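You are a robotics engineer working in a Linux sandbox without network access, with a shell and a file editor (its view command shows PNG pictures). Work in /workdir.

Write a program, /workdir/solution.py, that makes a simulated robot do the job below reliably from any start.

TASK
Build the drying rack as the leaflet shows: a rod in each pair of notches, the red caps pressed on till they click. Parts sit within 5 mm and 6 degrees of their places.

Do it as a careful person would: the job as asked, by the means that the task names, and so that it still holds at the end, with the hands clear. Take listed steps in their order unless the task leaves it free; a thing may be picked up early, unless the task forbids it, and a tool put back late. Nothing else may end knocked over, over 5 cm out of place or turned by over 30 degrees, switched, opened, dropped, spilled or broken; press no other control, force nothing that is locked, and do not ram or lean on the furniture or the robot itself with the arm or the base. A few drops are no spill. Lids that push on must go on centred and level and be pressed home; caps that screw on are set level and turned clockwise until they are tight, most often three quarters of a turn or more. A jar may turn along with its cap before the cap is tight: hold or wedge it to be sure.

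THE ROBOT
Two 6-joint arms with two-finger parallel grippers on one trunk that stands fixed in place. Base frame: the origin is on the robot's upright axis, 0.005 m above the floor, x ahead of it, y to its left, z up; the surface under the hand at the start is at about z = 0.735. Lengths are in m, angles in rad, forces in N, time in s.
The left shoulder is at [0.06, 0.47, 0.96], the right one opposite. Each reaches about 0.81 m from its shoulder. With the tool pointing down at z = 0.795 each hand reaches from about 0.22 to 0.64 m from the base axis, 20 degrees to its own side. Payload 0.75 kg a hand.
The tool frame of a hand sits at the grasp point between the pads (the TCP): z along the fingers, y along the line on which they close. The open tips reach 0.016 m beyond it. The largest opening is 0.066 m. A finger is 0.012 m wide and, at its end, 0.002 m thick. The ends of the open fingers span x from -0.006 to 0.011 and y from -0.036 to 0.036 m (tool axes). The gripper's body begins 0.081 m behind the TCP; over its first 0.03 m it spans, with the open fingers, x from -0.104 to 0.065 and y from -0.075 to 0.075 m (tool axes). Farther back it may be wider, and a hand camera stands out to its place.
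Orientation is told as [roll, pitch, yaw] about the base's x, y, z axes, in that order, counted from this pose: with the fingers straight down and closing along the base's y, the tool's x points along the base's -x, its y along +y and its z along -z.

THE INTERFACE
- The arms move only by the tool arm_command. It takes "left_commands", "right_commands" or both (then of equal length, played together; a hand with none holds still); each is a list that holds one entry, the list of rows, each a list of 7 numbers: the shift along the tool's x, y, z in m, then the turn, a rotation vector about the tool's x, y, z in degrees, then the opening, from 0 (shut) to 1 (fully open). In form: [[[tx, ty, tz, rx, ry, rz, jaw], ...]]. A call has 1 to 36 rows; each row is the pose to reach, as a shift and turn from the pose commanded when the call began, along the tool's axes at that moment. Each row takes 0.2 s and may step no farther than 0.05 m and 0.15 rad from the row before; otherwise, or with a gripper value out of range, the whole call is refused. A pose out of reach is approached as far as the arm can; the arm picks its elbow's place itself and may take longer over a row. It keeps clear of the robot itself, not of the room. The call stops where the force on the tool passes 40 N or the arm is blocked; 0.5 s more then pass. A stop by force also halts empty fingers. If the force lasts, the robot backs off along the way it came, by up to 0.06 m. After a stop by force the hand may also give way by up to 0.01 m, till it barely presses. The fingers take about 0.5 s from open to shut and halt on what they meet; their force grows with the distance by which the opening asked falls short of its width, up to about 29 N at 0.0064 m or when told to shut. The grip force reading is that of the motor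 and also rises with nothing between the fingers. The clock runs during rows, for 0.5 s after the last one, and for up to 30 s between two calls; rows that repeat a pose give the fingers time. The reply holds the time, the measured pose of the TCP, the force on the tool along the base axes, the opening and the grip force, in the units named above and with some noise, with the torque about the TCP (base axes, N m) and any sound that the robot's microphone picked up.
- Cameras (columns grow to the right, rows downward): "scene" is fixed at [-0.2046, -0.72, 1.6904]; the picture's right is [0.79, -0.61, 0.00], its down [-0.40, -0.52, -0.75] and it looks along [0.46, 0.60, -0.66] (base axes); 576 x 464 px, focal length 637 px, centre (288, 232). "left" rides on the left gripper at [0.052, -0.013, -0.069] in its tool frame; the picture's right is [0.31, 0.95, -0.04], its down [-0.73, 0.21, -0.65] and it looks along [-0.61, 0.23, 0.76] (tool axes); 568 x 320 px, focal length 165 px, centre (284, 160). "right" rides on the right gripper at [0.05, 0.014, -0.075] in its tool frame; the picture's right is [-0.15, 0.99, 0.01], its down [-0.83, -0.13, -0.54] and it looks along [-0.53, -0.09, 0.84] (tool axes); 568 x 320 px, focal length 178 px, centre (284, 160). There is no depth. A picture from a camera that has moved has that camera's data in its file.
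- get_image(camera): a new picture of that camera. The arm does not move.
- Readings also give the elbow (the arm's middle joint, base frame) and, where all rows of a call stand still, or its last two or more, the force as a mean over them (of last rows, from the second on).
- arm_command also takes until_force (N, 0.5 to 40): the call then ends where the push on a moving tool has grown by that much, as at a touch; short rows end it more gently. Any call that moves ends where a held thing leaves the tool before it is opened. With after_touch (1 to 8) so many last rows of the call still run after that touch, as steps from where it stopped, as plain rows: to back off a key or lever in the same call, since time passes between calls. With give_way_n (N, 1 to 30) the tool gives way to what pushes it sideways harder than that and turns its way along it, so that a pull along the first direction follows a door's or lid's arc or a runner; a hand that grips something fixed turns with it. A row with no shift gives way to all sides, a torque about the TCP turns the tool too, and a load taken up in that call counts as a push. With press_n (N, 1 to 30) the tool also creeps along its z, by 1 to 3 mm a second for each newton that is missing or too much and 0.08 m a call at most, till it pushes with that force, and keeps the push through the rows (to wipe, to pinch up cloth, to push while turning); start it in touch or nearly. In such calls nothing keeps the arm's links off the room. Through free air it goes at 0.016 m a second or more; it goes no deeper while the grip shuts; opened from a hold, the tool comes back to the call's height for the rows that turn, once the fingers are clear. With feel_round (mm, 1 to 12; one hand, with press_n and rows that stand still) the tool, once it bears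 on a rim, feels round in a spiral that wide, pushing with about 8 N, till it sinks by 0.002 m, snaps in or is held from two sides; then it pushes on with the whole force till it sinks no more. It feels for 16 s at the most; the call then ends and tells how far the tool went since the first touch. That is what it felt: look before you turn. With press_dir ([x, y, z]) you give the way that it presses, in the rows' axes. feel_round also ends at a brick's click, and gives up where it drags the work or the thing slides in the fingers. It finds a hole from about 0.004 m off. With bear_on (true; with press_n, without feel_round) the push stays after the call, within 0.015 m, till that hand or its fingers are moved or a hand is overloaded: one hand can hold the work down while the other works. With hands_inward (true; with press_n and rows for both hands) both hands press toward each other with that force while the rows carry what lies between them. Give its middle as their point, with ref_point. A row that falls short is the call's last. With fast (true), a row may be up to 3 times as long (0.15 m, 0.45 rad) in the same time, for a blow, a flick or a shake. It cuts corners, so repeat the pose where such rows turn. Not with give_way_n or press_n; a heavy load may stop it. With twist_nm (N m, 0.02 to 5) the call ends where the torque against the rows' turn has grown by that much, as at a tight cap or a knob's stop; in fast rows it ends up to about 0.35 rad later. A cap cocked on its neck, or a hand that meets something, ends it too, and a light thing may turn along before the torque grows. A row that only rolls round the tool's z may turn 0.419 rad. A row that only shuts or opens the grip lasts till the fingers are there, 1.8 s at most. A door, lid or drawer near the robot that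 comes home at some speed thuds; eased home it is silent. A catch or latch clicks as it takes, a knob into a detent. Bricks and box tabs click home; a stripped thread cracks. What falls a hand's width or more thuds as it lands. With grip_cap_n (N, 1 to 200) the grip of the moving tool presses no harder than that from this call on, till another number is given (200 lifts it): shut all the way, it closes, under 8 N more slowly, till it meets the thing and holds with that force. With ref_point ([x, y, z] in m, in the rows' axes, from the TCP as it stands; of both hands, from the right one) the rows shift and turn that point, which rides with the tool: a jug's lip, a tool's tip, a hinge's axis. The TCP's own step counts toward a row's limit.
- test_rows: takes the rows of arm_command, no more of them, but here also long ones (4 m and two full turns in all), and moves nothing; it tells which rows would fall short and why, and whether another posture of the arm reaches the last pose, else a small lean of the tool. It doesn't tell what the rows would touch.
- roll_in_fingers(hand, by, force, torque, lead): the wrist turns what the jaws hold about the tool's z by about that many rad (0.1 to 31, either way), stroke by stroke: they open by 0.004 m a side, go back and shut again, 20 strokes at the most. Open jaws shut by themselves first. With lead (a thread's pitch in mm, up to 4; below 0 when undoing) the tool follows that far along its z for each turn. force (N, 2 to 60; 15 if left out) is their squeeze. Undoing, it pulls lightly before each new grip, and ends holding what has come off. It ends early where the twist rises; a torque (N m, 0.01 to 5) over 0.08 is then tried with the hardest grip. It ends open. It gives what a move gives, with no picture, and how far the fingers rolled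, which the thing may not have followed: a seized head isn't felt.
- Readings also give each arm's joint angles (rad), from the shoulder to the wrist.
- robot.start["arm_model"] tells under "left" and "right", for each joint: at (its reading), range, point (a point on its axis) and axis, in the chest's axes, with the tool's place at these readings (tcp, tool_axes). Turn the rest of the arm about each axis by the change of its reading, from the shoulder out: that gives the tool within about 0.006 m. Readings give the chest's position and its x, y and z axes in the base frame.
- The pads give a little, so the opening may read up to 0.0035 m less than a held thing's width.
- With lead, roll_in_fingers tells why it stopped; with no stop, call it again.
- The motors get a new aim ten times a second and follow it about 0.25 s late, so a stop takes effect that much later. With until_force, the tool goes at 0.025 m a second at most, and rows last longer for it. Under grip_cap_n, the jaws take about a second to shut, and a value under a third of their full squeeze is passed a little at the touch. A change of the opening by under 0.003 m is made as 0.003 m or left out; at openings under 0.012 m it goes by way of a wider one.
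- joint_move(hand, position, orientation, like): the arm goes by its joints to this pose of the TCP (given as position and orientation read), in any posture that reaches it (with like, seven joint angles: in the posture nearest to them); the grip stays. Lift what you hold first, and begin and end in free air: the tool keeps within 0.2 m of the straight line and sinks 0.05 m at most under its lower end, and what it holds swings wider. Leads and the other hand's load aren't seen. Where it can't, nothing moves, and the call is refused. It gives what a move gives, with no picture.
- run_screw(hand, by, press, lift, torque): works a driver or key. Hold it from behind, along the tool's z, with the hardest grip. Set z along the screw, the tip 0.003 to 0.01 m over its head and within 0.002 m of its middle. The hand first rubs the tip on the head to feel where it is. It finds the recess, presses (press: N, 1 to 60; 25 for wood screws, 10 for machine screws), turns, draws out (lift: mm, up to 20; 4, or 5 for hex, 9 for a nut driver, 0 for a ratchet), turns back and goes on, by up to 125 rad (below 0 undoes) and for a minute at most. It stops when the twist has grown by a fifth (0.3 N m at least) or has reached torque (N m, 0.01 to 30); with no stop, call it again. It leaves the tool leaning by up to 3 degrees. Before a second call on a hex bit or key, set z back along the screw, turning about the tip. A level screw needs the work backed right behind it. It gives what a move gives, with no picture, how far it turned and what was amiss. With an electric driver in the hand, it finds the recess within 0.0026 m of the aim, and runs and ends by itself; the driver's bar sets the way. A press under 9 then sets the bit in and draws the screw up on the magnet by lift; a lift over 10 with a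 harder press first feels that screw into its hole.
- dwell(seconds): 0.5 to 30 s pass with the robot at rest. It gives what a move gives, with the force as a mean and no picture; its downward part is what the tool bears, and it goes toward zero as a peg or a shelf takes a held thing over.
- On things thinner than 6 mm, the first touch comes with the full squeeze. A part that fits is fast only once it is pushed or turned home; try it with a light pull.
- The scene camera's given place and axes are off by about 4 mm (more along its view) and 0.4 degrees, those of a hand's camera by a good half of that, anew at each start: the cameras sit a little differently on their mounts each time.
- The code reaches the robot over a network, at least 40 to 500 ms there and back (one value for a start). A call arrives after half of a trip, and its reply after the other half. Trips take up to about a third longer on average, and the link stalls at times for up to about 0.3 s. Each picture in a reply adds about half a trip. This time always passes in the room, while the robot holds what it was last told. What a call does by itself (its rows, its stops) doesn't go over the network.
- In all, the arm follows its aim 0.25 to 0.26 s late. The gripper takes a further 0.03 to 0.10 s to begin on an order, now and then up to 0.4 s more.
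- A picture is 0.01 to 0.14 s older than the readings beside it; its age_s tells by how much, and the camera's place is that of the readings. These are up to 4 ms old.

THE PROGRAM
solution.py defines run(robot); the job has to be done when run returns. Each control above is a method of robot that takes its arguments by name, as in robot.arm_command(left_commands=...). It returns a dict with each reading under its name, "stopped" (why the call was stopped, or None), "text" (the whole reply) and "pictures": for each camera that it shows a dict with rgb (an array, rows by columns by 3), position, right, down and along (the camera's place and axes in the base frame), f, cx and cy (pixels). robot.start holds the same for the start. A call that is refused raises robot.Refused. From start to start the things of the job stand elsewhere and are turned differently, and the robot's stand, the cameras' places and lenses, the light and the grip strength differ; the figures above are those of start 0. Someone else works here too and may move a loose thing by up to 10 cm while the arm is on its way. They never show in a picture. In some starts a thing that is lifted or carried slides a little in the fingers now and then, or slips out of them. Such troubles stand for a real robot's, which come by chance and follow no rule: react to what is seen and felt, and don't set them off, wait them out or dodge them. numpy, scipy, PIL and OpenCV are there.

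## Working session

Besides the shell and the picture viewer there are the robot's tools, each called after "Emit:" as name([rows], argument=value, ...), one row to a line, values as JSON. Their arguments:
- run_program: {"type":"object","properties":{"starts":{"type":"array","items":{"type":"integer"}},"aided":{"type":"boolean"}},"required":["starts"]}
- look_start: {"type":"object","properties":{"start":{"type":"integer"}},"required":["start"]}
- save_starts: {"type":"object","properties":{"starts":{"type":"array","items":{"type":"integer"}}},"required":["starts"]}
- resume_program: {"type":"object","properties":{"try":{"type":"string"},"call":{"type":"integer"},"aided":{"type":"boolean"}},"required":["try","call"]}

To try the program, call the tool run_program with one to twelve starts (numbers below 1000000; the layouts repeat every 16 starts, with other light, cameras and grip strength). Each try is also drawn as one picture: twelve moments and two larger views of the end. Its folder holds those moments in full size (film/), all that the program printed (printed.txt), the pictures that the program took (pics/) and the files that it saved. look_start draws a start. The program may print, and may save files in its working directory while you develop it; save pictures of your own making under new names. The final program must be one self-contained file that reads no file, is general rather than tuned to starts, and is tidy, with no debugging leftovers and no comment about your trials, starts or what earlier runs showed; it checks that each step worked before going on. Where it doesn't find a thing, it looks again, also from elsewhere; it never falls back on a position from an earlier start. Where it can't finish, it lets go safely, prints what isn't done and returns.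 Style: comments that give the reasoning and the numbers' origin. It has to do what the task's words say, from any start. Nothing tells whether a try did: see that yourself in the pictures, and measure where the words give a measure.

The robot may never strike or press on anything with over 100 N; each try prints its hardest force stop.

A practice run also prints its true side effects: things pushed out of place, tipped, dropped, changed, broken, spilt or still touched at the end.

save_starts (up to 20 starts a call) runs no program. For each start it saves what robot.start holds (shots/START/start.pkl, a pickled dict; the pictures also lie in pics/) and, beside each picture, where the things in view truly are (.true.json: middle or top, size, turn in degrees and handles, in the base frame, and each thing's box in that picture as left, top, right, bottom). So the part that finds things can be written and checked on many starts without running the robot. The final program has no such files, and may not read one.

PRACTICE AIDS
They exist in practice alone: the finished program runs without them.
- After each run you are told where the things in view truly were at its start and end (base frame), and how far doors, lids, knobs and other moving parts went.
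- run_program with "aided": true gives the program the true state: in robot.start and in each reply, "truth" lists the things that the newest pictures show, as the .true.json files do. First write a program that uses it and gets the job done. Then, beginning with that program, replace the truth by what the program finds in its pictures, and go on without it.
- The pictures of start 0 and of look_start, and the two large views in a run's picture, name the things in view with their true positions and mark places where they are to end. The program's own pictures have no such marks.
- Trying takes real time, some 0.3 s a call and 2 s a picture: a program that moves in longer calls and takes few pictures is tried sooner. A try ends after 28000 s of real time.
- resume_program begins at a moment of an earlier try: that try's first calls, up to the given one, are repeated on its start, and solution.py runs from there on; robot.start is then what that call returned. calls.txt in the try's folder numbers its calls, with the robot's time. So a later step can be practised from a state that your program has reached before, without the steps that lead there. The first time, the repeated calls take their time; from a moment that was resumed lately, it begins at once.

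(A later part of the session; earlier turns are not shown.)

```bash
cd /workdir && cat src/a_math.py src/b_arm.py src/c_parts.py src/d_belief.py
```

```text
import itertools
from collections import namedtuple

import cv2
import numpy as np
from scipy.spatial import ConvexHull, cKDTree
from scipy.spatial.transform import Rotation

MM, DEG = 1e-3, np.pi / 180
EX, EY, EZ = np.eye(3)
HANDS = ("left", "right")
OTHER = {"left": "right", "right": "left"}


# ---------------------------------------------------------------- geometry

def norm(v):
    return np.sqrt(np.sum(np.square(v), axis=-1))


def unit(v):
    return np.asarray(v) / np.maximum(norm(v), 1e-12)[..., None]


def wrap(angle, period=2 * np.pi):
    return (angle + period / 2) % period - period / 2


def rot(vector):
    return cv2.Rodrigues(np.array(vector, float))[0]


def rotvec(R):
    return Rotation.from_matrix(R).as_rotvec()


def pose(p=(0, 0, 0), R=np.eye(3)):
    """A 4 by 4 pose, or an array of them."""
    T = np.zeros(np.broadcast_shapes(np.shape(p)[:-1], np.shape(R)[:-2]) + (4, 4))
    T[..., :3, :3], T[..., :3, 3], T[..., 3, 3] = R, p, 1
    return T


def inv(T):
    return np.linalg.inv(T)


def apply(T, points):
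    """Rows of points, taken from the frame of each pose to the outer frame."""
    return np.asarray(points) @ T[..., :3, :3].swapaxes(-1, -2) + T[..., None, :3, 3]


def nudge(v):
    """The pose of a small motion: three shifts, then a rotation vector."""
    return pose(v[:3], rot(v[3:]))


def shifted(T, by):
    return pose(T[..., :3, 3] + by, T[..., :3, :3])


def gap(A, B):
    """Shift and turn, in the outer frame's axes, that take pose A to pose B."""
    return np.r_[B[:3, 3] - A[:3, 3], rotvec(B[:3, :3] @ A[:3, :3].T)]


def advanced(T, v):
    """The inverse of gap: advanced(A, gap(A, B)) is B."""
    return pose(T[:3, 3] + v[:3], rot(v[3:]) @ T[:3, :3])


def heading(v):
    return np.arctan2(v[1], v[0])


def swing(a, b):
    """The smallest rotation that takes direction a to direction b."""
    axis = np.cross(a, b)
    return rot(unit(axis) * np.arctan2(norm(axis), np.dot(a, b)))


def axes_along(z, x):
    """Rotations whose third axis is z and whose first is as near to x as can be."""
    z = unit(z)
    y = unit(np.cross(z, x))
    return np.stack(np.broadcast_arrays(np.cross(y, z), y, z), -1)


# ---------------------------------------------------------------- the arms' build

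# Link lengths as in robot.start["arm_model"]. The joints are counted right-handed about z, y, y, z, y, z.
SHOULDER = {"left": np.array([0.06, 0.47, 0.96]), "right": np.array([0.06, -0.47, 0.96])}
UPPER_ARM, FOREARM, WRIST = np.array([0.06, 0, 0.3]), 0.3, 0.2
# The model's ranges less a little. The elbow stays bent by 0.25 rad and the wrist by 0.12 rad, always
# to the same side, so that the robot's own choice of posture is the one that is reckoned with here.
JOINT_LOW = np.array([-2.0, -1.7, 0.45, -3.03, 0.12, -3.03])
JOINT_HIGH = np.array([2.0, 1.215, 2.95, 3.03, 2.18, 3.03])
# Kept free when planning, for the corrections that the pictures ask for later.
JOINT_SPARE = np.array([0.05, 0.04, 0.12, 0.15, 0.13, 0.15])


def turns(axis, angles):
    """Rotation matrices about one axis, for an array of angles."""
    K = np.cross(np.eye(3), axis)
    angles = np.asarray(angles)[..., None, None]
    return np.eye(3) + np.sin(angles) * K + (1 - np.cos(angles)) * (K @ K)


def forward(hand, q):
    """Poses of the upper arm, the forearm and the tool."""
    q = np.moveaxis(q, -1, 0)
    upper = turns(EZ, q[0]) @ turns(EY, q[1])
    fore = upper @ turns(EY, q[2]) @ turns(EZ, q[3])
    tool = fore @ turns(EY, q[4]) @ turns(EZ, q[5])
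    elbow = SHOULDER[hand] + upper @ UPPER_ARM
    tcp = elbow + FOREARM * fore[..., 2] + WRIST * tool[..., 2]
    return pose(SHOULDER[hand], upper), pose(elbow, fore), pose(tcp, tool)


def inverse(hand, T):
    """Joint angles for tool poses. A pose that is too far away gives a straight elbow."""
    w = T[..., :3, 3] - WRIST * T[..., :3, 2] - SHOULDER[hand]
    a, crook = norm(UPPER_ARM), np.arctan2(UPPER_ARM[0], UPPER_ARM[2])
    bend = np.arccos(np.clip((norm(w) ** 2 - a * a - FOREARM ** 2) / (2 * a * FOREARM), -1, 1))
    pan = np.arctan2(w[..., 1], w[..., 0])
    lift = (np.arctan2(norm(w[..., :2]), w[..., 2]) - crook
            - np.arctan2(FOREARM * np.sin(bend), a + FOREARM * np.cos(bend)))
    M = turns(EY, -lift - bend - crook) @ turns(EZ, -pan) @ T[..., :3, :3]
    return np.stack([pan, lift, bend + crook, np.arctan2(M[..., 1, 2], M[..., 0, 2]),
                     np.arccos(np.clip(M[..., 2, 2], -1, 1)), np.arctan2(M[..., 2, 1], -M[..., 2, 0])], -1)


def in_range(q, spare=1.0):
    return np.all((q > JOINT_LOW + spare * JOINT_SPARE) & (q < JOINT_HIGH - spare * JOINT_SPARE), -1)


def strain(q):
    """Grows from 0 to about 1 for each joint that nears the end of its range."""
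    room = np.minimum(q - JOINT_LOW, JOINT_HIGH - q) / JOINT_SPARE
    return np.exp((1 - room.clip(1)) / 1.5).sum(-1)


def jacobian(hand, q):
    """Shift and turn of the tool for a turn of each joint, 6 by 6."""
    upper, fore, tool = (T[:3].T for T in forward(hand, q))
    axes = np.array([EZ, upper[1], upper[1], fore[2], fore[1], tool[2]])
    points = np.array([upper[3], upper[3], fore[3], fore[3], tool[3] - WRIST * tool[2], tool[3]])
    return np.c_[np.cross(axes, tool[3] - points), axes].T


def solid(corners):
    """A convex body as 18 planes (outward normal, offset), repeated where it has fewer."""
    return np.resize(np.unique(ConvexHull(corners).equations.round(6) + 0.0, axis=0), (18, 4))


def box(low, high):
    return solid(list(itertools.product(*zip(low, high))))


def placed(solids, T, scale=1.0, grow=0.0):
    normals = solids[..., :3] @ T[:3, :3].T
    return np.concatenate([normals, (scale * solids[..., 3] - normals @ T[:3, 3] - grow)[..., None]], -1)


def outside(solids, points):
    """How far, at the least, each point is from the nearest of the solids."""
    return (np.tensordot(points, solids[..., :3], (-1, -1)) + solids[..., 3]).max(-1).min(-1)


def hidden(solids, eye, points):
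    """Which of the points lie behind or in one of the solids, seen from the eye."""
    a = solids @ np.r_[eye, 1]
    b = (points @ solids[..., :3].reshape(-1, 3).T).reshape(len(points), *a.shape) + solids[..., 3]
    i, j = np.nonzero(~((a > 0) & (b > 0)).any(-1))
    a, b = a[j], b[i, j]
    t = a / np.where(a == b, 1, a - b)
    through = np.where(a > 0, t, 0).max(-1) < np.where(b > 0, t, 1).min(-1)
    return np.bincount(i[through], minlength=len(points)) > 0


class Limb:
    """A convex piece of an arm, given by sections (z, x from, x to, y from, y to) in mm of its link's frame."""

    def __init__(self, link, sections, finger=0):
        self.link, self.finger = link, finger
        sections = np.array(sections) * MM
        skin = []
        for a, b in zip(sections, sections[1:]):
            for z, x0, x1, y0, y1 in np.linspace(a, b, int(abs(a[0] - b[0]) / 0.03) + 2):
                xs, ys = (np.linspace(u, v, int(abs(u - v) / 0.04) + 2) for u, v in ((x0, x1), (y0, y1)))
                skin += [(x, y * (finger or 1), z) for x in xs for y in ys if x in (x0, x1) or y in (y0, y1)]
        self.skin = np.unique(skin, axis=0)
        self.solid = solid(self.skin)
        self.middle = self.skin.mean(0)
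        self.radius = norm(self.skin - self.middle).max()

    def frame(self, links, opening):
        return links[self.link] @ pose(EY * self.finger * opening / 2) if self.finger else links[self.link]


def limbs(camera):
    """An arm's pieces: the sizes that the task tells, the rest measured in pictures. The camera comes last."""
    finger = [(16, -5, 8, 0, 2.5), (0, -11, 13, 0, 8), (-25, -19, 20, 0, 17), (-55, -28, 28, 0, 24),
              (-78, -28, 28, 0, 24)]
    x, y, z = camera / MM
    return [Limb(0, [(40, -30, 45, -45, 45), (325, -30, 85, -45, 45)]),
            Limb(1, [(-25, -50, 50, -50, 50), (110, -45, 45, -45, 45)]),
            Limb(1, [(110, -25, 25, -25, 25), (220, -28, 28, -48, 48), (322, -25, 25, -48, 48)]),
            Limb(2, finger, 1), Limb(2, finger, -1),
            Limb(2, [(-76, -28, 22, -75, 75), (-112, -28, 22, -75, 75)]),
            Limb(2, [(-112, -36, 30, -38, 38), (-160, -36, 36, -48, 48), (-220, -30, 30, -48, 48)]),
            Limb(2, [(-90, -100, -28, -24, 24), (-115, -113, -28, -24, 24), (-140, -108, -28, -24, 24)]),
            Limb(2, [(z + 12, 30, x + 15, y - 15, y + 15), (z - 22, 20, x + 15, y - 15, y + 15)])]


# The plate that the arms stand on, which may overhang the table, and the mast between them.
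TRUNK = np.array([box((-0.3, -0.63, 0.8), (0.19, 0.63, 0.835)), box((-0.15, -0.05, 0.8), (0.05, 0.05, 1.4))])


# ---------------------------------------------------------------- the kit

# Sizes in mm of the kit at scale 1, measured by fitting these models to close pictures from many sides.
# All parts share one scale, which is estimated anew in each run.
SOCKET_X, SOCKET_Y, SOCKET_TOP, SOCKET_FLOOR, MAT_TOP = 125, 82, 45, 17, 17
COLLAR, SHOULDER_HEIGHT, POST_LENGTH, CAP_HEIGHT = 90, 170, 196, 20
BAR, TOOTH, NOTCHES = 14, 22, (-54, -18, 18, 54)
TRAY_FLOOR, TRAY_RIM = 0.005, 0.014  # in m above the table
# Hue in degrees and how far it may stray under a colour cast, least and most saturation, least brightness.
PAINTS = {"wood": (33, 22, 0.14, 2, 0.1), "yellow": (49, 19, 0.28, 2, 0.1), "teal": (172, 38, 0.17, 2, 0.07),
          "red": (5, 22, 0.38, 2, 0.04), "mint": (150, 80, 0.04, 0.42, 0.2), "white": (0, 200, -1, 0.33, 0.33)}


class Shape:
    """A part's edges (to fit pictures), solids (to hide what is behind) and balls (to keep clear of)."""

    def __init__(self, paint, length, width, lying, is_round=False):
        self.paint, self.length, self.width, self.is_round = paint, length * MM, width * MM, is_round
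        # Its poses at rest, long side along x, about a point 20 mm above the table: as laid out, and after a tumble.
        self.lying, self.tumbled = list(lying), []
        self.edges, self.solids, self.balls = np.zeros((0, 7)), np.zeros((0, 18, 4)), np.zeros((0, 4))
        self.paints, self.telling = np.zeros(0, int), np.zeros(0)

    def mark(self, paint=None, telling=1):
        """Notes the paint beside the edges drawn last, and how much they do to tell the part from others."""
        count = len(self.edges) - len(self.paints)
        self.paints = np.r_[self.paints, [list(PAINTS).index(paint or self.paint)] * count]
        self.telling = np.r_[self.telling, [telling] * count]
        return self

    def line(self, a, b, flank=0):
        """Edge samples some 2.5 mm apart: place, step along the edge, and the radius if it is a tube's flank."""
        a, b = np.array(a, float), np.array(b, float)
        n = int(np.clip(norm(b - a) / 2.5, 2, 60))
        rows = [[*(a + t * (b - a)), *((b - a) / n), flank] for t in (np.arange(n) + 0.5) / n]
        self.edges = np.r_[self.edges, np.array(rows) * MM]

    def ring(self, z, r, x=0, y=0):
        n = int(8 + 2 * r)
        step = 2 * np.pi * r / n
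        rows = [[x + r * c, y + r * s, z, -s * step, c * step, 0, 0] for c, s in circle(n)]
        self.edges = np.r_[self.edges, np.array(rows) * MM]

    def tube(self, z0, z1, r, x=0, y=0):
        for side in (-1, 1):
            self.line((x, y, z0), (x, y, z1), side * r)
        self.fill(solid([(MM * (x + r * c), MM * (y + r * s), MM * z) for c, s in circle(12) for z in (z0, z1)]))

    def cone(self, *rims):
        """Between two rims, each given by height and radius."""
        for z, r in rims:
            self.ring(z, r)
        self.fill(solid([(MM * r * c, MM * r * s, MM * z) for c, s in circle(12) for z, r in rims]))

    def fill(self, body):
        self.solids = np.r_[self.solids, body[None]]

    def chain(self, a, b, r):
        n = int(norm(np.subtract(a, b)) / 9 + 1.9)
        self.balls = np.r_[self.balls, np.linspace((*a, r), (*b, r), n) * MM]

    def outline(self, eye):
        """The edge samples as seen from the eye, and for the flanks the direction outward."""
        points, r = self.edges[:, :3].copy(), self.edges[:, 6:]
        toward = (eye - points) * (1, 1, 0)
        sine = np.minimum(abs(r) / norm(toward)[:, None], 1)
        outward = sine * unit(toward) + np.sign(r) * np.sqrt(1 - sine ** 2) * np.cross(EZ, unit(toward))
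        return points + abs(r) * outward, outward


def circle(n):
    angles = np.arange(n) * 2 * np.pi / n
    return np.c_[np.cos(angles), np.sin(angles)]


def base_shape():
    s = Shape("mint", 176, 210, [pose(-MAT_TOP * MM * EZ, rot(90 * DEG * EZ))])
    s.fill(box((-0.145, -0.1, 0), (0.145, 0.1, 0.016)))
    for i in (-1, 1):
        s.line((-105, 88 * i, MAT_TOP), (105, 88 * i, MAT_TOP))
        s.line((105 * i, -88, MAT_TOP), (105 * i, 88, MAT_TOP))
    s.mark()
    for i in (-1, 1):
        for z in (0.5, 15.5):
            s.line((-139, 100 * i, z), (139, 100 * i, z))
            s.line((145 * i, -94, z), (145 * i, 94, z))
        for y in (-SOCKET_Y, SOCKET_Y):
            x = i * SOCKET_X
            s.tube(16, SOCKET_TOP, 13, x, y)
            s.ring(SOCKET_TOP, 13, x, y)
            s.ring(SOCKET_TOP, 6.7, x, y)
            s.chain((x, y, 28), (x, y, 36), 14)
    return s.mark("white")


def rail_shape(paint, hole):
    s = Shape(paint, 188, 22, [pose(np.array([x, 0, -16]) * MM) for x in (0, -36, 36)])  # one tooth looks like the next
    s.tumbled = list(pose(-5 * MM * EZ, turns(EX, np.array([90, 180, 270]) * DEG)) @ pose(-11 * MM * EZ))
    flanks = [(-66.9, -65.4)] + [(x + i * 6.8, x + i * 8.3) for x in NOTCHES for i in (-1, 1)] + [(66.9, 65.4)]
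    profile = [(-94, 0), (-94, BAR)]
    for (foot0, top0), (foot1, top1) in zip(flanks[::2], flanks[1::2]):
        profile += [(foot0, BAR), (top0, TOOTH), (top1, TOOTH), (foot1, BAR)]
        s.fill(box((top0 * MM, -0.011, 0), (top1 * MM, 0.011, TOOTH * MM)))
    profile += [(94, BAR), (94, 0), (-94, 0)]
    s.fill(box((-0.094, -0.011, 0), (0.094, 0.011, BAR * MM)))
    for (x0, z0), (x1, z1) in zip(profile, profile[1:]):
        s.line((x1, -11, z1), (x1, 11, z1))
        s.mark(telling=1 + (abs(x1) == 94))
        for y in (-11, 11):
            s.line((x0, y, z0), (x1, y, z1))
        s.mark()
    for i in (-1, 1):
        s.ring(BAR, hole, i * SOCKET_Y)
        s.chain((-88, 4.5 * i, 7), (88, 4.5 * i, 7), 7)
        s.chain((-62, 7 * i, 18), (62, 7 * i, 18), 4.5)
    return s.mark(telling=2)


def post_shape():
    s = Shape("wood", 190, 14, pose(R=turns(EY, [-90 * DEG, 90 * DEG])) @ pose(-95 * MM * EZ), True)
    s.tube(1.6, COLLAR - 4, 7)
    s.tube(COLLAR, SHOULDER_HEIGHT - 1.3, 7)
    s.mark()  # long flanks are found in any wood grain, too: the ends and the collar are what tells
    s.cone((0, 5.4), (1.6, 7))
    s.tube(COLLAR - 4, COLLAR, 11)
    s.ring(COLLAR - 4, 11)
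    s.ring(COLLAR, 11)
    s.cone((SHOULDER_HEIGHT - 1.3, 7), (SHOULDER_HEIGHT, 5.7))
    s.cone((POST_LENGTH - 2.2, 4.5), (POST_LENGTH, 2.5))
    s.mark(telling=2.5)
    s.tube(SHOULDER_HEIGHT, POST_LENGTH - 2.2, 4.5)
    s.chain((0, 0, 5), (0, 0, 165), 7.5)
    for x, y in 8.5 * circle(8)[:4]:
        s.chain((x, y, 87.5), (-x, -y, 87.5), 3)
    s.chain((0, 0, 176), (0, 0, 192), 5)
    return s.mark(telling=8)  # only the pin shows which way round it lies


def rod_shape():
    s = Shape("wood", 284, 12, [pose(R=rot(90 * DEG * EY))], True)
    s.tube(-138, 138, 6)
    s.mark()
    s.chain((0, 0, -135), (0, 0, 135), 6.5)
    for i in (-1, 1):
        s.ring(138 * i, 6)
        s.ring(138 * i, 9)
        s.tube(138 * i, 146 * i, 9)
        s.cone((146 * i, 9), (150 * i, 5))
        s.chain((0, 0, 143 * i), (0, 0, 143 * i), 9)
    return s.mark("white", 4)


def cap_shape():
    s = Shape("red", 20, 22, [pose(-13 * MM * EZ)], True)
    s.tumbled = list(pose(-4 * MM * EZ, axes_along(np.c_[circle(8), np.zeros(8)], EZ)) @ pose(-9 * MM * EZ))
    s.ring(0, 4.7)
    s.ring(0.3, 11)
    s.tube(0, 15.5, 11)
    s.cone((15.5, 11), (CAP_HEIGHT, 7))
    s.chain((0, 0, 9), (0, 0, 9), 12)
    return s.mark()


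SHAPES = {"base": base_shape(), "post": post_shape(), "rod": rod_shape(), "cap": cap_shape(),
          "teal rail": rail_shape("teal", 7.3), "yellow rail": rail_shape("yellow", 4.8)}
KIT = {"base": 1, "teal rail": 2, "yellow rail": 2, "cap": 4, "rod": 8, "post": 4}
LOOSE = list(KIT)[1:]


# ---------------------------------------------------------------- what is known, and how well

def spread(shift_mm, turn_deg):
    """Six standard deviations from one or three of each sort."""
    return np.r_[np.ones(3) * shift_mm * MM, np.ones(3) * turn_deg * DEG]


def both(R):
    """Turns a shift and a rotation vector alike."""
    return np.kron(np.eye(2), R)


def carried(J, lever):
    """How a point moves that rides, at the end of the lever, on a frame that moves by J."""
    return np.r_[J[:3] + np.cross(J[3:].T, lever).T, J[3:]]


class Thing:
    """A part of the kit. Its pose is told in its parent's frame: the table's, a hand's or the base's."""

    def __init__(self, kind):
        self.kind, self.parent, self.local = kind, None, None
        self.snags = []  # tool poses in which the fingers met something else on their way to it

    @property
    def shape(self):
        return SHAPES[self.kind]

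    @property
    def is_known(self):
        return self.parent.is_known if isinstance(self.parent, Thing) else self.parent is not None


class Belief:
    """One Kalman filter over the parts' poses and the errors of the arms and cameras.

    The readings are off by degrees, the fits have some 0.4 mm of play. But nearly all of the error
    stays the same through a run (joint zeros, sag, mounts), so every picture helps to take it out.
    """

    PLAY = spread(0.6, 0.18)  # what is left after that, and changes with the posture

    def __init__(self):
        self.things = [Thing(kind) for kind, count in KIT.items() for _ in range(count)]
        self.base = self.things[0]
        # The spreads are those that the task tells for sizes, stand, cameras and readings.
        prior = {"scale": [0.04], "table": [0.008], "scene": spread((4, 4, 8), 0.4)}
        for hand in HANDS:
            prior[hand, "zero"] = np.array([1.3, 1.3, 1.5, 2, 2, 2]) * DEG
            prior[hand, "sag"] = np.array([0, 1, 1.5, 3, 3, 0]) * DEG  # per metre of lever
            prior[hand, "stand"] = np.full(3, 3.5 * MM)
            prior[hand, "mount"] = spread(2.5, 0.3)
            prior[hand, "play"] = self.PLAY
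        prior.update({thing: np.zeros(6) for thing in self.things})
        ends = np.cumsum([len(v) for v in prior.values()])
        self.slot = {name: slice(end - len(v), end) for (name, v), end in zip(prior.items(), ends)}
        self.prior = np.concatenate(list(prior.values()))
        self.x, self.P = np.zeros(ends[-1]), np.diag(self.prior ** 2)
        self.reading = {}  # each arm's joint angles
        self.opening = {}  # of each hand
        self.mount = {}    # each camera's given pose: on its tool, or in the room
        self.limbs = {}
        self.bound_for = {hand: [] for hand in HANDS}  # postures that the other arm has to leave room for
        self.leaflet = np.zeros((0, 18, 4))

    def __getitem__(self, name):
        return self.x[self.slot[name]]

    @property
    def scale(self):
        return np.exp(self["scale"][0])

    @property
    def table(self):
        return 0.738 + self["table"][0]

    def sag(self, hand, q):
        """True less read joint angles, near this posture."""
        return self[hand, "zero"] + self[hand, "sag"] * jacobian(hand, q)[2]

    def posture(self, hand):
        return self.reading[hand] + self.sag(hand, self.reading[hand])

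    def reading_for(self, hand, T):
        """What the joints will read when the tool truly is at T."""
        q = inverse(hand, shifted(T @ inv(nudge(self[hand, "play"])), -self[hand, "stand"]))
        return q - self.sag(hand, q - self[hand, "zero"])

    def read(self, hand, q):
        """Takes in new joint angles. The farther the arm went, the less is known of its play."""
        keep = np.exp(-norm(q - self.reading.get(hand, q)) / 0.4)
        s = self.slot[hand, "play"]
        self.x[s] *= keep
        self.P[s] *= keep
        self.P[:, s] *= keep
        self.P[s, s] += np.diag((1 - keep ** 2) * self.PLAY ** 2)
        self.reading[hand] = q

    def frame(self, what):
        """The pose of the table, a tool or a thing, and how it shifts and turns with the state."""
        J = np.zeros((6, len(self.x)))
        if what == "table":
            J[2, self.slot["table"]] = 1
            return pose(self.table * EZ), J
        if what in HANDS:
            q = self.posture(what)
            joints = jacobian(what, q)
            J[:, self.slot[what, "zero"]], J[:, self.slot[what, "sag"]] = joints, joints * joints[2]
            J[:3, self.slot[what, "stand"]] = np.eye(3)
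            return self.child(shifted(forward(what, q)[2], self[what, "stand"]), J, (what, "play"))
        return self.child(*self.frame(what.parent), what, what.local)

    def child(self, T, J, name, local=np.eye(4)):
        C = T @ local @ nudge(self[name])
        J = carried(J, C[:3, 3] - T[:3, 3])
        J[:, self.slot[name]] = both(C[:3, :3])
        return C, J

    def camera(self, name):
        if name == "scene":
            return self.child(self.mount[name], np.zeros((6, len(self.x))), name)
        return self.child(*self.frame(name), (name, "mount"), self.mount[name])

    def where(self, what):
        return self.frame(what)[0]

    def relative(self, camera, thing):
        """A thing's pose before a camera, and how that (in its own axes) and its size go with the state."""
        (C, Jc), (T, J) = self.camera(camera), self.frame(thing)
        G = both(T[:3, :3].T) @ (J - carried(Jc, T[:3, 3] - C[:3, 3]))
        return inv(C) @ T, np.r_[G, np.eye(1, len(self.x), self.slot["scale"].start)]

    def learn(self, G, S, information, pull):
        """The Kalman update, from the normal equations of a fit whose unknowns had the covariance S."""
        PG = self.P @ G.T
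        gain = PG @ inv(np.eye(len(G)) + information @ S)
        self.x = self.x + gain @ pull
        self.P = self.P - gain @ information @ PG.T
        self.P = (self.P + self.P.T) / 2
        for thing in self.known():
            thing.local = thing.local @ nudge(self[thing])
            self.x[self.slot[thing]] = 0

    def put(self, thing, parent, T, sigma, frame=None):
        """Starts afresh with a thing: it is at T, give or take sigma, and goes with the parent."""
        s = self.slot[thing]
        self.P[s] = self.P[:, s] = 0
        thing.parent, thing.local = parent, inv(self.where(parent)) @ T
        self.doubt(thing, sigma, frame)

    def doubt(self, thing, sigma, frame=None):
        """The thing may have moved by sigma along and about a frame's axes; without one, about its own middle."""
        T, frame = self.where(thing), pose(self.middle(thing)) if frame is None else frame
        A = both(T[:3, :3].T) @ carried(both(frame[:3, :3]) * sigma, T[:3, 3] - frame[:3, 3])
        A[5] *= not thing.shape.is_round  # a spin that can't be seen is left alone
        self.P[self.slot[thing], self.slot[thing]] += A @ A.T

    def unsettle(self, thing, times=1.0):
        """Allows for the small moves that go unnoticed: a slide between the pads, a nudge on the table."""
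        if thing.parent in HANDS:
            self.doubt(thing, times * spread((3, 0.3, 2), (0.3, 3, 0.3)), self.where(thing.parent))
        elif thing is self.base:
            self.doubt(thing, times * spread((2, 2, 0), (0, 0, 0.5)))
        else:
            self.doubt(thing, times * spread((1.5, 1.5, 1), 0.8))

    def loosen(self, hand):
        """Under a changed load the slack in an arm's gears falls differently."""
        s = self.slot[hand, "play"]
        self.P[s, s] += np.diag(spread(1.5, 0.4) ** 2)

    def uncertainty(self, a, b, point):
        """Covariance of the offset between two things, where they meet."""
        Ja, Jb = (carried(J, point - T[:3, 3])[:3] for T, J in (self.frame(a), self.frame(b)))
        return (Ja - Jb) @ self.P @ (Ja - Jb).T

    def known(self):
        return [thing for thing in self.things if thing.is_known]

    def missing(self, kind):
        return [thing for thing in self.on(None) if thing.kind == kind]

    def on(self, parent):
        return [thing for thing in self.things if thing.parent == parent]

    def balls(self, thing, T=None):
        balls = thing.shape.balls * self.scale
        return np.c_[apply(self.where(thing) if T is None else T, balls[:, :3]), balls[:, 3]]

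    def middle(self, thing):
        return self.balls(thing)[:, :3].mean(0)

    def landmarks(self, thing, T=None):
        """Some points along the top of a thing, for a camera to aim at."""
        balls = self.balls(thing, T)
        balls = balls[np.linspace(0, len(balls) - 1, 12).astype(int)]
        return balls[:, :3] + balls[:, 3:] * EZ

    def arm_solids(self, hand, grow, q=None, camera=True):
        links = forward(hand, self.posture(hand) if q is None else q)
        links = [shifted(T, self[hand, "stand"]) for T in links]
        return [placed(limb.solid[None], limb.frame(links, self.opening[hand]), 1, grow * (1 if limb.finger else 3))
                for limb in self.limbs[hand][:None if camera else -1]]

    def arm_balls(self, hand, q=None, opening=None):
        links = forward(hand, self.posture(hand) if q is None else q)
        return np.concatenate([np.c_[apply(limb.frame(links, opening or self.opening[hand]), limb.skin)
                                     + self[hand, "stand"], np.full(len(limb.skin), 0.002 if limb.finger else 0.01)]
                               for limb in self.limbs[hand]])

    def solids(self, things):
        return np.concatenate([TRUNK[:0]] + [placed(thing.shape.solids, self.where(thing), self.scale, -0.3 * MM)
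                                             for thing in things])

    def screens(self, camera, but=(), q=None):
        """All that can hide something from a camera. The arms are grown a little, to keep off their outlines."""
        solids = [self.solids(thing for thing in self.known() if thing not in but)]
        for hand in HANDS:
            solids += self.arm_solids(hand, MM, q, False) if hand == camera else self.arm_solids(hand, 2 * MM)
        return np.concatenate([*solids, TRUNK])
```

```bash
cd /workdir && cat src/e_vision.py src/f_motion.py
```

```text
# ---------------------------------------------------------------- seeing

OPPONENTS = np.float32([[0.33, 1, 0.5], [0.33, -1, 0.5], [0.33, 0, -1]])  # brightness and two colour differences
DICE = np.random.default_rng(0)

Fit = namedtuple("Fit", "support weakest length share pose update")


def soft(x):
    return np.clip(0.5 + x, 0, 1)


def agreement(slopes, angle):
    """1 where the colour changes only along the angle, 0.25 where it has no direction, 0 where only across."""
    cosine = (slopes[..., 1] * np.cos(2 * angle) + slopes[..., 2] * np.sin(2 * angle)) / (slopes[..., 0] + 1e-3)
    return np.square((1 + cosine) / 2)


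class View:
    """One picture, with the maps that are drawn from it."""

    def __init__(self, camera, picture):
        self.camera, self.rgb, self.f = camera, np.array(picture["rgb"]), picture["f"]
        self.centre = np.array([picture["cx"], picture["cy"]]) - 0.5
        self.size = np.array(self.rgb.shape[1::-1])
        u, _, v = np.linalg.svd(np.c_[picture["right"], picture["down"], picture["along"]])
        self.given = pose(picture["position"], u @ v)
        smooth = cv2.GaussianBlur(self.rgb.astype(np.float32), (0, 0), 0.6)
        self.colour = smooth @ OPPONENTS
        h, s, v = cv2.split(cv2.cvtColor(smooth / 255, cv2.COLOR_RGB2HSV))
        self.paint = {name: soft((stray - abs(wrap(h - hue, 360))) / 8) * soft(2 * (s - pale) / abs(pale))
                      * soft((rich - s) * 10) * soft((v - dark) * 10)
                      for name, (hue, stray, pale, rich, dark) in PAINTS.items()}
        self.near_paint = np.array([cv2.dilate(like, np.ones((5, 5))) for like in self.paint.values()])
        gx, gy = cv2.Sobel(self.colour, -1, 1, 0) / 8, cv2.Sobel(self.colour, -1, 0, 1) / 8
        xx, xy, yy = (np.einsum("ijk,ijk->ij", a, b) for a, b in ((gx, gx), (gx, gy), (gy, gy)))
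        self.slopes = np.dstack([xx + yy, xx - yy, 2 * xy])  # squared, and as a vector at twice their angle
        self.grain = 3 + 1.5 * np.percentile(xx + yy, 40)    # squared slope that noise and texture make
        self.maps = {}

    def project(self, points):
        return points[..., :2] / np.maximum(points[..., 2:], 1e-6) * self.f + self.centre

    def pixels(self, uv):
        return np.moveaxis(np.rint(uv).clip(0, self.size - 1).astype(int), -1, 0)

    def shows(self, points, border=3):
        uv = self.project(points)
        return np.all((uv > border) & (uv < self.size - 1 - border), -1) & (points[..., 2] > 0.02)

    def ridges(self, blur):
        """Edge strength in eight directions, blurred, less that of the surroundings so that clutter doesn't draw."""
        if blur not in self.maps:
            power = self.slopes[..., 0]
            strength = np.sqrt(power) / (np.sqrt(power) + 8)
            layers = [strength * agreement(self.slopes, np.float32(i * np.pi / 8)) ** 2 for i in range(8)]
            self.maps[blur] = blur * np.array([cv2.GaussianBlur(a, (0, 0), blur) - cv2.blur(a, (8 * blur + 5,) * 2)
                                               for a in layers])
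        return self.maps[blur]

    def edges_near(self, uv, normal, reach, paints):
        """For each place, how far along its normal the likeliest edge lies, and how much that one counts."""
        steps = np.arange(-reach - 1, reach + 1.01, 0.5)
        grid = (uv[:, None] + steps[:, None] * normal[:, None]).astype(np.float32)
        along = np.float32(normal[:, None, ::-1] * (1, -1))
        profile = sum(cv2.remap(self.colour, grid + i * along, None, cv2.INTER_CUBIC, borderMode=cv2.BORDER_REPLICATE)
                      for i in (-1, 0, 1)) / 3
        slope = norm(profile[:, 2:] - profile[:, :-2])
        a, b, c = slope[:, :-2], slope[:, 1:-1], slope[:, 2:]
        peak = (b >= a) & (b > c)
        offset = steps[2:-2] + peak * 0.25 * (a - c) / np.minimum(a - 2 * b + c, -1e-6)
        x, y = self.pixels(grid[:, 2:-2])
        lined_up = agreement(cv2.remap(self.slopes, grid[:, 2:-2], None, cv2.INTER_LINEAR), heading(normal.T)[:, None])
        worth = peak * self.near_paint[paints[:, None], y, x] * soft(2 * lined_up - 1) * b ** 2 / (b ** 2 + self.grain)
        best = np.arange(len(uv)), (worth * b ** 0.35 * np.exp(-2 * (offset / reach) ** 2)).argmax(1)
        return offset[best], worth[best]


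class Fitter:
    """Lays a thing's edges onto one picture, starting from where it is believed to be.

    The unknowns are its pose (6) and size, a shift of the picture (2) and a swelling of round flanks.
    The last three, and a little of the others, stand for what shading and blur do to all edges alike.
    """

    SLACK = np.r_[spread(0.12, 0.04), 0.002, 0.15, 0.15, 0.5]

    def __init__(self, belief, view, thing):
        self.belief, self.view, self.thing = belief, view, thing
        self.T, G = belief.relative(view.camera, thing)
        self.G = np.pad(G, ((0, 3), (0, 0)))
        self.S = self.G @ belief.P @ self.G.T + np.diag(self.SLACK ** 2)
        self.u = np.zeros(10)

    def model(self):
        T, size = self.T @ nudge(self.u[:6]), self.belief.scale * np.exp(self.u[6])
        return T, size, inv(T)[:3, 3] / size

    def choose_visible(self):
        belief, shape = self.belief, self.thing.shape
        T, size, eye = self.model()
        points = shape.outline(eye)[0]
        framed = self.view.shows(apply(T, points * size))
        if framed.sum() < 8:
            return False
        facing = ~hidden(placed(shape.solids, pose(), 1, -0.2 * MM), eye, points)
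        seen = np.flatnonzero(framed & facing)
        # What stands in front has moved by its share of the correction found so far.
        kept, belief.x = belief.x, belief.x + belief.P @ self.G.T @ np.linalg.solve(self.S, self.u)
        C = belief.camera(self.view.camera)[0]
        rays = apply(C @ T, points[seen] * size) - C[:3, 3]
        lost = hidden(belief.screens(self.view.camera, [self.thing]), C[:3, 3], C[:3, 3] + rays)
        # An outline doesn't show against a part of the same paint.
        alike = [other for other in belief.known() if other is not self.thing and other.shape.paint == shape.paint]
        lost |= hidden(belief.solids(alike), C[:3, 3], C[:3, 3] + 4 * rays)
        belief.x, self.seen = kept, seen[~lost]
        self.paints, self.telling = shape.paints[self.seen], shape.telling[self.seen]
        self.share = self.telling.sum() / max(1, shape.telling[facing].sum())
        return len(self.seen) >= 8

    def samples(self):
        """Pixels, normals and lengths of the visible edge samples, and how the pixels go with the unknowns."""
        T, size, eye = self.model()
        points, outward = (a[self.seen] for a in self.thing.shape.outline(eye))
        points, steps = points * size, self.thing.shape.edges[self.seen, 3:6] * size
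        ahead = apply(T, points)
        depth = ahead[:, 2, None, None]
        D = self.view.f / depth * (T[:2, :3] - ahead[:, :2, None] / depth * T[2, :3])
        step, swell = (D @ steps[..., None])[..., 0], unit((D @ outward[..., None])[..., 0])
        J = np.concatenate([D, np.cross(points[:, None], D), D @ points[..., None],
                            np.tile(np.eye(2), (len(D), 1, 1)), swell[..., None]], -1)
        uv = self.view.project(ahead) + J[..., 7:] @ self.u[7:]
        return uv, unit(step[:, ::-1] * (-1, 1)), norm(step), J

    def search(self):
        """Breeds guesses against ever sharper edge maps, where the doubt is more than a pixel."""
        uv, normal, length, J = self.samples()
        weight = length.clip(0, 4) * self.telling
        pick = DICE.choice(len(uv), 200, p=weight / weight.sum())
        root = np.linalg.cholesky(self.S)
        uv, J, layer = uv[pick], J[pick] @ root, np.rint(heading(normal[pick].T) * 8 / np.pi).astype(int) % 8
        doubt = np.sqrt(np.square(J).sum((1, 2)).mean())
        if doubt < 1.3:
            return
        guesses = DICE.normal(size=(2500, 10)) * np.linspace(0, 2.6, 2500)[:, None] ** 0.5
        for blur in [b for b in (4, 4, 2, 2, 1, 1) if b < 0.5 * doubt or b == 1]:
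            x, y = self.view.pixels(uv + np.tensordot(guesses, J, (1, 2)))
            paint = 0.3 + 0.7 * self.view.near_paint[self.paints[pick], y, x]
            score = (self.view.ridges(blur)[layer, y, x] * paint).mean(1) - 0.002 * norm(guesses) ** 2
            best = guesses[np.argsort(-score)[:40]]
            a, b, c = best[DICE.integers(40, size=(3, 1000))]
            guesses = a + 0.6 * DICE.random((1000, 1)) * (b - c) + DICE.normal(size=a.shape) * 0.5 * blur / doubt
            guesses[:40] = best
        self.u = root @ best[0]

    def run(self):
        """The fit, or None if the thing isn't in sight. Of its edges, share are in sight and support there."""
        if not self.choose_visible():
            return None
        self.search()
        if self.u.any() and not self.choose_visible():
            return None
        for reach in (4, 4, 3, 3, 2, 2, 2):
            uv, normal, length, J = self.samples()
            J = np.einsum("ni,nij->nj", normal, J)
            offset, worth = self.view.edges_near(uv, normal, reach, self.paints)
            weight = (length / 3).clip(0, 1) * worth / (1 + (4 * offset / reach) ** 2) ** 1.5
            weight *= 1 / 0.45 ** 2 / (1 + weight.sum() / 100)  # 0.45 px each, and neighbours err together
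            information, pull = J.T @ (weight[:, None] * J), J.T @ (weight * (offset + J @ self.u))
            self.u = self.S @ np.linalg.solve(np.eye(10) + information @ self.S, pull)
        there, length = worth * np.exp(-offset ** 4), length.clip(1e-3, 5)
        support = np.average(there, weights=length * self.telling)
        weakest = min(np.average(there, weights=length * (self.telling == sort)) for sort in set(self.telling))
        surprise = self.u @ np.linalg.solve(self.S, self.u)
        return Fit(support - 0.003 * max(0, surprise - 12), weakest, length.sum(), self.share,
                   self.belief.where(self.thing) @ nudge(self.u[:6]), (self.G, self.S, information, pull))


def bars(belief, view, kind, count):
    """Poses in which a lying part of this kind might be seen: bars of its paint and size that stand out sideways."""
    shape = SHAPES[kind]
    C = belief.camera(view.camera)[0]
    length, width = shape.length * belief.scale, shape.width * belief.scale
    across = min(width / 4, 0.008)
    along = max(length / 32, across)
    flank, n = round((width / 2 + max(0.004, 0.06 * width)) / across), round(length / along) // 2 * 2 + 1
    # The scene camera is searched over all that the arms reach, a hand's camera in the 0.35 m before it.
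    middle, radius = ((0.5, 0), 0.72) if view.camera == "scene" else (C[:2, 3] + 0.1 * C[:2, 2], 0.35)
    middle = np.r_[middle, belief.table + 0.02]
    lens = np.array([[view.f, 0, view.centre[0]], [0, view.f, view.centre[1]], [0, 0, 1]])
    picture = np.dstack([view.colour, view.paint[shape.paint]]).astype(np.float32)
    size = int(2 * radius / along), int(2 * radius / across)
    peaks = []
    for yaw in np.arange(0, np.pi, np.pi / 3 if kind == "cap" else min(0.6 * width / length, 0.1)):
        R = rot(yaw * EZ)
        grid = pose(middle, R) @ np.array([[along, 0, -radius], [0, across, -radius], [0, 0, 0], [0, 0, 1]])
        H = lens @ (inv(C) @ grid)[:3]
        top = cv2.warpPerspective(picture, H, size, flags=cv2.INTER_LINEAR | cv2.WARP_INVERSE_MAP)
        top = cv2.blur(top, (n // 12 * 2 + 1, 1))
        before = H[2, 0] * np.arange(size[0]) + H[2, 1] * np.arange(size[1])[:, None] + H[2, 2] > 0.03
        sides = [(top - np.roll(top, i * flank, 0))[..., :3] for i in (-1, 1)]
        contrast = np.sqrt(np.einsum("ijk,ijk->ij", *sides).clip(0))
        bar = before * cv2.blur(top[..., 3], (1, flank // 2 * 2 + 1)) * contrast / (contrast + 12)
        beyond = cv2.blur(bar, (5, 1))
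        score = cv2.blur(bar, (n, 1)) - 0.4 * (np.roll(beyond, n // 2 + 3, 1) + np.roll(beyond, -(n // 2) - 3, 1))
        for j, i in zip(*np.nonzero((score > 0.15) & (score == cv2.dilate(score, np.ones((2 * flank - 1, n)))))):
            peaks.append((score[j, i], (grid @ (i, j, 1))[:3], R))
    kept = []
    for _, p, R in sorted(peaks, key=lambda peak: -peak[0])[:1000]:
        within_reach = p[0] > 0.19 and min(norm((p - s)[:2]) for s in SHOULDER.values()) < 0.82
        twin = any(np.all(abs((p - T[:3, 3]) @ T[:3, :2]) < (length * 0.6, width * 0.8))
                   and (kind != "base" or abs(R[:, 0] @ T[:3, 0]) > 0.97) for T in kept)
        if within_reach and not twin and len(kept) < count:
            kept.append(pose(p, R))
    return kept


def beside(belief, kind, others):
    """Poses next to long parts: they are laid out in rows, and wood in a pale tray hardly stands out."""
    rows = [other for other in others if kind != "cap" and abs(other.shape.length - SHAPES[kind].length) < 0.005]
    frames = [pose(belief.middle(other), axes_along(EZ, belief.where(other)[:3, 2 * other.shape.is_round]))
              for other in rows]
    return [T @ pose(side * EY) for T in frames for side in (-0.037, 0.037)]


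def sized(T, scale):
    return pose(T[..., :3, 3] * scale, T[..., :3, :3])


def apart(balls, others):
    """The gap between two sets of balls; below zero where they overlap."""
    return (norm(balls[:, None, :3] - others[:, :3]) - balls[:, 3:] - others[:, 3]).min(initial=1.0)


def trial(belief, view, thing, T):
    """Fits a missing thing as if it lay about at T. None where that place is taken or out of sight."""
    def taken(T, share):
        core = belief.balls(thing, T) * (1, 1, 1, share)
        return any(apart(core, belief.balls(other)) < 0 for other in belief.known())

    if taken(T, 0.2):
        return None
    shape = thing.shape
    if thing is belief.base:
        belief.put(thing, "table", shifted(T, (belief.table - T[2, 3]) * EZ), spread((12, 12, 0), (0, 0, 5)), T)
    else:
        frame = pose(belief.balls(thing, T)[:, :3].mean(0), axes_along(EZ, T[:3, 2 * shape.is_round] + 1e-3 * EX))
        belief.put(thing, "table", T, spread((4 + 45 * shape.length, 4, 5), (1, 1.3, 0.45 / shape.length)), frame)
    fit = Fitter(belief, view, thing).run()
    thing.parent = None
    return fit if fit and fit.length > 25 and fit.support > 0.3 and not taken(fit.pose, 0.6) else None


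def merit(fit):
    """A true part that is well in sight gets over 1.1, wood grain and trays' rims get less."""
    return (fit.support + fit.weakest) * min(1, fit.share / 0.35)


def sightings(belief, view, thing, places):
    """What a picture shows of a missing thing at these places, the likeliest first."""
    def tried(place, poses):
        return list(filter(None, (trial(belief, view, thing, place @ sized(T, belief.scale)) for T in poses)))

    fits = []
    for place in places:
        usual = tried(place, thing.shape.lying)
        odd = tried(place, thing.shape.tumbled if usual and max(map(merit, usual)) < 1.5 else [])
        fits += usual + [fit._replace(weakest=fit.weakest - 0.15) for fit in odd]  # with more tries one fits by luck
    return sorted(fits, key=merit, reverse=True)


def find(belief, view, kind, least):
    """Takes the missing parts of a kind that a picture shows with that merit into the belief. Gives the other fits."""
    missing, doubtful = belief.missing(kind), []
    places = bars(belief, view, kind, KIT[kind] + 9) + beside(belief, kind, belief.on("table")) if missing else []
    while missing and places:
        fits, places = sightings(belief, view, missing[0], places), []
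        for first in fits:
            fit = trial(belief, view, missing[0], first.pose) if missing and merit(first) > 0.6 else None
            # Just how a small part lies shows only when nearly all of it is in sight.
            whole = fit and fit.share > (0.45 if kind in ("base", "rod") else 0.8)
            if whole and min(merit(fit), merit(first)) > max(least, merit(first) - 0.15):
                missing[0].parent = "table"
                belief.learn(*fit.update)
                places += beside(belief, kind, [missing.pop(0)])
            elif fit:
                doubtful.append(fit)
    return doubtful


# ---------------------------------------------------------------- moving

class Setback(Exception):
    """A step didn't work out. The job takes stock and tries again."""


class Room:
    """What one arm has to keep clear of, as things stand."""

    FAR = 0.04  # gaps wider than this aren't told apart

    def __init__(self, belief, hand, but=(), other_arm=True):
        self.belief, self.hand = belief, hand
        self.load = [belief.balls(thing, thing.local) for thing in belief.on(hand) if thing not in but]
        balls = [belief.balls(thing) for thing in belief.known() if thing.parent != hand and thing not in but]
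        if other_arm:
            balls += [belief.arm_balls(OTHER[hand], q) for q in (None, *belief.bound_for[OTHER[hand]])]
        self.balls = np.concatenate([np.zeros((0, 4)), *balls])
        self.solids = TRUNK
        if belief.base.parent:
            self.solids = np.concatenate([TRUNK, belief.solids([belief.base])[:1], belief.leaflet])

    def gaps(self, q, opening=None, load=None):
        """The least gap to anything, for each of some postures."""
        links = [shifted(T, self.belief[self.hand, "stand"]) for T in forward(self.hand, np.atleast_2d(q))]
        opening = self.belief.opening[self.hand] if opening is None else opening
        gaps = np.full(len(links[0]), self.FAR)
        for limb in self.belief.limbs[self.hand]:
            T = limb.frame(links, opening)
            margin = 0 if limb.finger else 0.004 if limb.link == 2 else 0.012
            i, j = np.nonzero(norm(apply(T, [limb.middle]) - self.balls[:, :3]) < limb.radius + self.FAR)
            local = np.einsum("ni,nij->nj", self.balls[j, :3] - T[i, :3, 3], T[i, :3, :3])
            np.minimum.at(gaps, i, outside(limb.solid[None], local) - self.balls[j, 3] - margin)
            skin = apply(T, limb.skin)
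            floor = self.belief.table + (0 if limb.finger else TRAY_RIM)  # only fingers go below the trays' rims
            gaps = np.minimum(gaps, np.minimum(outside(self.solids, skin), skin[..., 2] - floor).min(1) - margin)
        for balls in self.load if load is None else load:
            centres = apply(links[2], balls[:, :3])
            free = np.minimum(outside(self.solids, centres), centres[..., 2] - self.belief.table)
            if len(self.balls):
                distance, nearest = cKDTree(self.balls[:, :3]).query(centres)
                free = np.minimum(free, distance - self.balls[nearest, 3])
            gaps = np.minimum(gaps, (free - balls[:, 3]).min(1))
        return gaps

    def route(self, start, goal):
        """Postures to go through, straight in the joints, 25 mm clear of all but what is near at either end."""
        hand, ends = self.hand, np.array([start, goal])
        end_gaps, end_tools = self.gaps(ends), forward(hand, ends)[2]

        def clear(q):
            away = norm(forward(hand, q)[2][:, None, :3, 3] - end_tools[:, :3, 3])
            return self.gaps(q) > np.minimum((end_gaps - 0.3 * abs(end_gaps) - 0.002 + 0.1 * away).min(1), margin)

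        def free(a, b):
            length = sweep(hand, a, b)
            return all(clear(np.linspace(a, b, int(length / spacing) + 3)).all() for spacing in (0.08, 0.012))

        # A tree of chance moves, mostly up and back along the fingers, grows from each end until the two meet.
        trees = [[start]], [[goal]]
        for turn, margin in enumerate(np.linspace(0.025, 0.01, 300)):
            tree, other = trees[turn % 2], trees[1 - turn % 2]
            near = min(other, key=lambda way: norm(way[-1] - tree[-1][-1]) * DICE.uniform(1, 1.5))
            if free(tree[-1][-1], near[-1]):
                way, short = (tree[-1] + near[::-1])[::-1 if turn % 2 else 1], [0]
                while short[-1] < len(way) - 1:
                    short.append(next(i for i in range(len(way) - 1, 0, -1)
                                      if i == short[-1] + 1 or free(way[short[-1]], way[i])))
                return [way[i] for i in short]
            way = tree[DICE.integers(len(tree))]
            T = forward(hand, way[-1])[2]
            size, up, back = DICE.random((3, 24, 1))
            q = inverse(hand, shifted(T, 0.2 * size * (up * EZ - back * T[:3, 2] + 0.4 * DICE.normal(size=(24, 3)))))
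            q += size * DICE.random((24, 1)) ** 2 * (near[-1] - q + 0.5 * DICE.normal(size=(24, 6)))
            q = q[in_range(q, 0.3) & in_workspace(forward(hand, q)[2]) & clear(q)]
            tree += itertools.islice((way + [via] for via in q[:4] if free(way[-1], via)), 1)
        raise Setback("no free way for the %s arm" % hand)


def in_workspace(tools):
    """Over the table and the robot's own plate: what stands elsewhere in the room isn't known."""
    return (abs(tools[..., 1, 3]) < 0.75) & (tools[..., 0, 3] > 0.1)


def sweep(hand, a, b):
    """About how far the gripper, or the end of a part in it, travels between two postures."""
    tools = forward(hand, np.linspace(a, b, 5))[2]
    return norm(np.diff(apply(tools, [0.12 * EX, -0.12 * EX, -WRIST * EZ]), axis=0)).max(1).sum()


class Arms:
    """Sends the commands, and makes up for the joints' sag and friction from the readings."""

    FULL_OPENING = 0.066
    # For each joint, from commanded against read angles: how far it droops for a metre of lever, how far it
    # trails its command, by how much it wobbles while the arm moves, and its N m for each rad that it gives.
    DROOP = np.array([0, 2.0, 1.3, 3.0, 1.4, 0]) * DEG
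    FRICTION = np.array([0.08, 0.8, 0.35, 0.18, 0.15, 0.1]) * DEG
    WOBBLE = np.array([0.06, 0.1, 0.15, 0.17, 0.17, 0.17]) * DEG
    STIFFNESS = np.array([1000, 250, 250, 70, 120, 10])

    def __init__(self, robot, belief):
        self.robot, self.belief = robot, belief
        self.take_in(robot.start)
        self.aim = {hand: self.read_pose(hand) for hand in HANDS}
        self.jaws = dict(belief.opening)
        self.trim = {hand: np.zeros((2, 6)) for hand in HANDS}  # learnt on the spot: more droop, more friction
        self.astray = set(HANDS)  # hands whose commanded pose isn't known exactly
        self.clicks = 0

    def read_pose(self, hand):
        R = Rotation.from_euler("xyz", self.reply[hand + "_orientation"]).as_matrix()
        return pose(self.reply[hand + "_position"], R @ np.diag([-1.0, 1, -1]))

    def take_in(self, reply):
        self.reply = reply
        for hand in HANDS:
            self.belief.read(hand, inverse(hand, self.read_pose(hand)))
            self.belief.opening[hand] = reply[hand + "_opening"]

    def send(self, hand, poses, **options):
        """One call. Raises a Setback if it ended early."""
        steps = inv(self.aim[hand]) @ poses
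        jaw = min(1, self.jaws[hand] / self.FULL_OPENING)
        rows = np.c_[steps[:, :3, 3], rotvec(steps[:, :3, :3]) / DEG, np.full(len(steps), jaw)].round(6)
        self.take_in(self.robot.arm_command(**{hand + "_commands": [rows.tolist()]}, **options))
        self.aim[hand] = poses[-1]
        self.clicks += any(sound in self.reply["text"].partition("heard")[2] for sound in ("click", "snap"))
        if self.reply["stopped"] or "out of reach" in self.reply["text"]:
            self.aim[hand] = self.read_pose(hand)
            self.astray.add(hand)
            raise Setback("the %s arm stopped: %s" % (hand, self.reply["stopped"] or "out of reach"))

    def anchor(self, hand):
        """Rows count from the commanded pose, which isn't told. A joint move to where the hand is makes it known."""
        position, orientation = (list(self.reply[hand + key]) for key in ("_position", "_orientation"))
        aim = self.read_pose(hand)
        try:
            self.take_in(self.robot.joint_move(hand=hand, position=position, orientation=orientation,
                                               like=list(self.reply[hand + "_joint angles"])))
        except self.robot.Refused:
            return
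        self.aim[hand] = aim
        self.astray.discard(hand)

    def play(self, hand, legs, speed=1.0):
        """Runs through legs of commanded postures, easing in and out of each, within the rows' limits."""
        poses = []
        for q in legs:
            tools = forward(hand, q)[2]
            turn = norm(rotvec(tools[1:, :3, :3] @ tools[:-1, :3, :3].swapaxes(1, 2)))
            rows = np.max([norm(np.diff(tools[:, :3, 3], axis=0)) / 0.046, turn / 0.14,
                           abs(np.diff(q, axis=0)).max(1) / 0.2], axis=0) / speed
            clock = np.r_[0, np.cumsum(rows + 1e-9)]
            n = int(clock[-1] + min(clock[-1], 1) + 1)
            shares = np.where(np.arange(n) % max(n - 1, 1), 1, 0.5)
            ticks = np.cumsum(shares) / shares.sum() * clock[-1]
            poses += list(forward(hand, np.stack([np.interp(ticks, clock, joint) for joint in q.T], -1))[2])
        while poses:
            # A rotation vector is ambiguous from half a turn on.
            turn = norm(rotvec((inv(self.aim[hand]) @ poses[:36])[:, :3, :3]))
            n = np.argmax(np.r_[turn, 4] > 2.95)
            self.send(hand, np.array(poses[:n]))
            poses = poses[n:]

    def way(self, change):
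        """Which way each joint has to be urged. One that is within its wobble of the goal is left to stick."""
        return np.sign(change) * np.minimum(1, (change / self.WOBBLE) ** 2)

    def command(self, hand, q, way, push=0.0):
        """The angles to ask for, so that the joints come to q and the tool bears straight down with push N."""
        droop, friction = self.trim[hand]
        lead = (self.DROOP - push / self.STIFFNESS) * jacobian(hand, q)[2] + droop + (self.FRICTION + friction) * way
        return (q + lead).clip(JOINT_LOW, JOINT_HIGH)

    def travel(self, hand, T):
        """Goes through free air to a tool pose, to within a few mm."""
        belief = self.belief
        goal = belief.reading_for(hand, T)
        route = Room(belief, hand).route(belief.posture(hand), goal + belief.sag(hand, goal))
        if hand in self.astray:
            self.anchor(hand)
        self.trim[hand] *= 0.4
        commands = [inverse(hand, self.aim[hand])]
        commands += [self.command(hand, b - belief.sag(hand, b), self.way(b - a)) for a, b in zip(route, route[1:])]
        self.play(hand, [np.linspace(a, b, 60) for a, b in zip(commands, commands[1:])], 0.8 if belief.on(hand) else 1)

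    def step(self, hand, T, push=None):
        """A short, straight move. In free air, that is with no push given, it learns from how it lands."""
        belief, here = self.belief, self.belief.where(hand)
        whole = gap(here, T)
        n = int(max(norm(whole[:3]) / 0.015, norm(whole[3:]) / 0.06)) + 1
        q = np.array([belief.reading[hand]] + [belief.reading_for(hand, advanced(here, whole * (i + 1) / n))
                                               for i in range(n)])
        ways = self.way(np.diff(q, axis=0) * n)
        # A longer move first takes up the friction, or the joints would set off one after the other.
        rows = [(q[0], 0.8 * ways[0])] * (n > 1) + list(zip(q[1:], ways))
        poses = [self.aim[hand]]
        for angles, way in rows:
            stride = gap(poses[-1], forward(hand, self.command(hand, angles, way, push or 0))[2])
            parts = int(max(norm(stride[:3]) / 0.03, norm(stride[3:]) / 0.1)) + 1
            poses += [advanced(poses[-1], stride * (i + 1) / parts) for i in range(parts)]
        self.send(hand, np.array(poses[1:37]))
        if push is None:
            # Left to itself the arm lands within 4 mm, and its friction reads as less than 9 N against that way.
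            short = T[:3, 3] - belief.where(hand)[:3, 3]
            if norm(short) > 4 * MM and unit(short) @ self.reply[hand + "_wrist_force"] < -9:
                raise Setback("something is in the way of the %s hand" % hand)
            miss = (q[-1] - belief.reading[hand]).clip(-DEG, DEG)
            lesson = 0.85 * miss - 0.5 * miss.clip(-2 * self.WOBBLE, 2 * self.WOBBLE)
            self.trim[hand] = (self.trim[hand] + [0.75 * lesson, 0.25 * lesson * ways[-1]]).clip(-1.5 * DEG, 1.5 * DEG)

    def off(self, hand, T, points=((0, 0, 0),)):
        """How far some points of the tool's frame are from where the pose T has them. Height counts less."""
        return norm((apply(T, points) - apply(self.belief.where(hand), points)) * (1, 1, 0.35)).max()

    def settle(self, hand, T, within, points=((0, 0, 0),), tries=6):
        for _ in range(tries):
            if self.off(hand, T, points) > within:
                self.step(hand, T)

    def ease(self, hand):
        """Asks for no more than the pose that the arm has, so that it doesn't spring when it comes free."""
        self.step(hand, self.belief.where(hand), 0)

    def grip(self, hand, opening):
        if opening != self.jaws[hand]:
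            self.jaws[hand] = opening
            self.send(hand, self.aim[hand][None])
```

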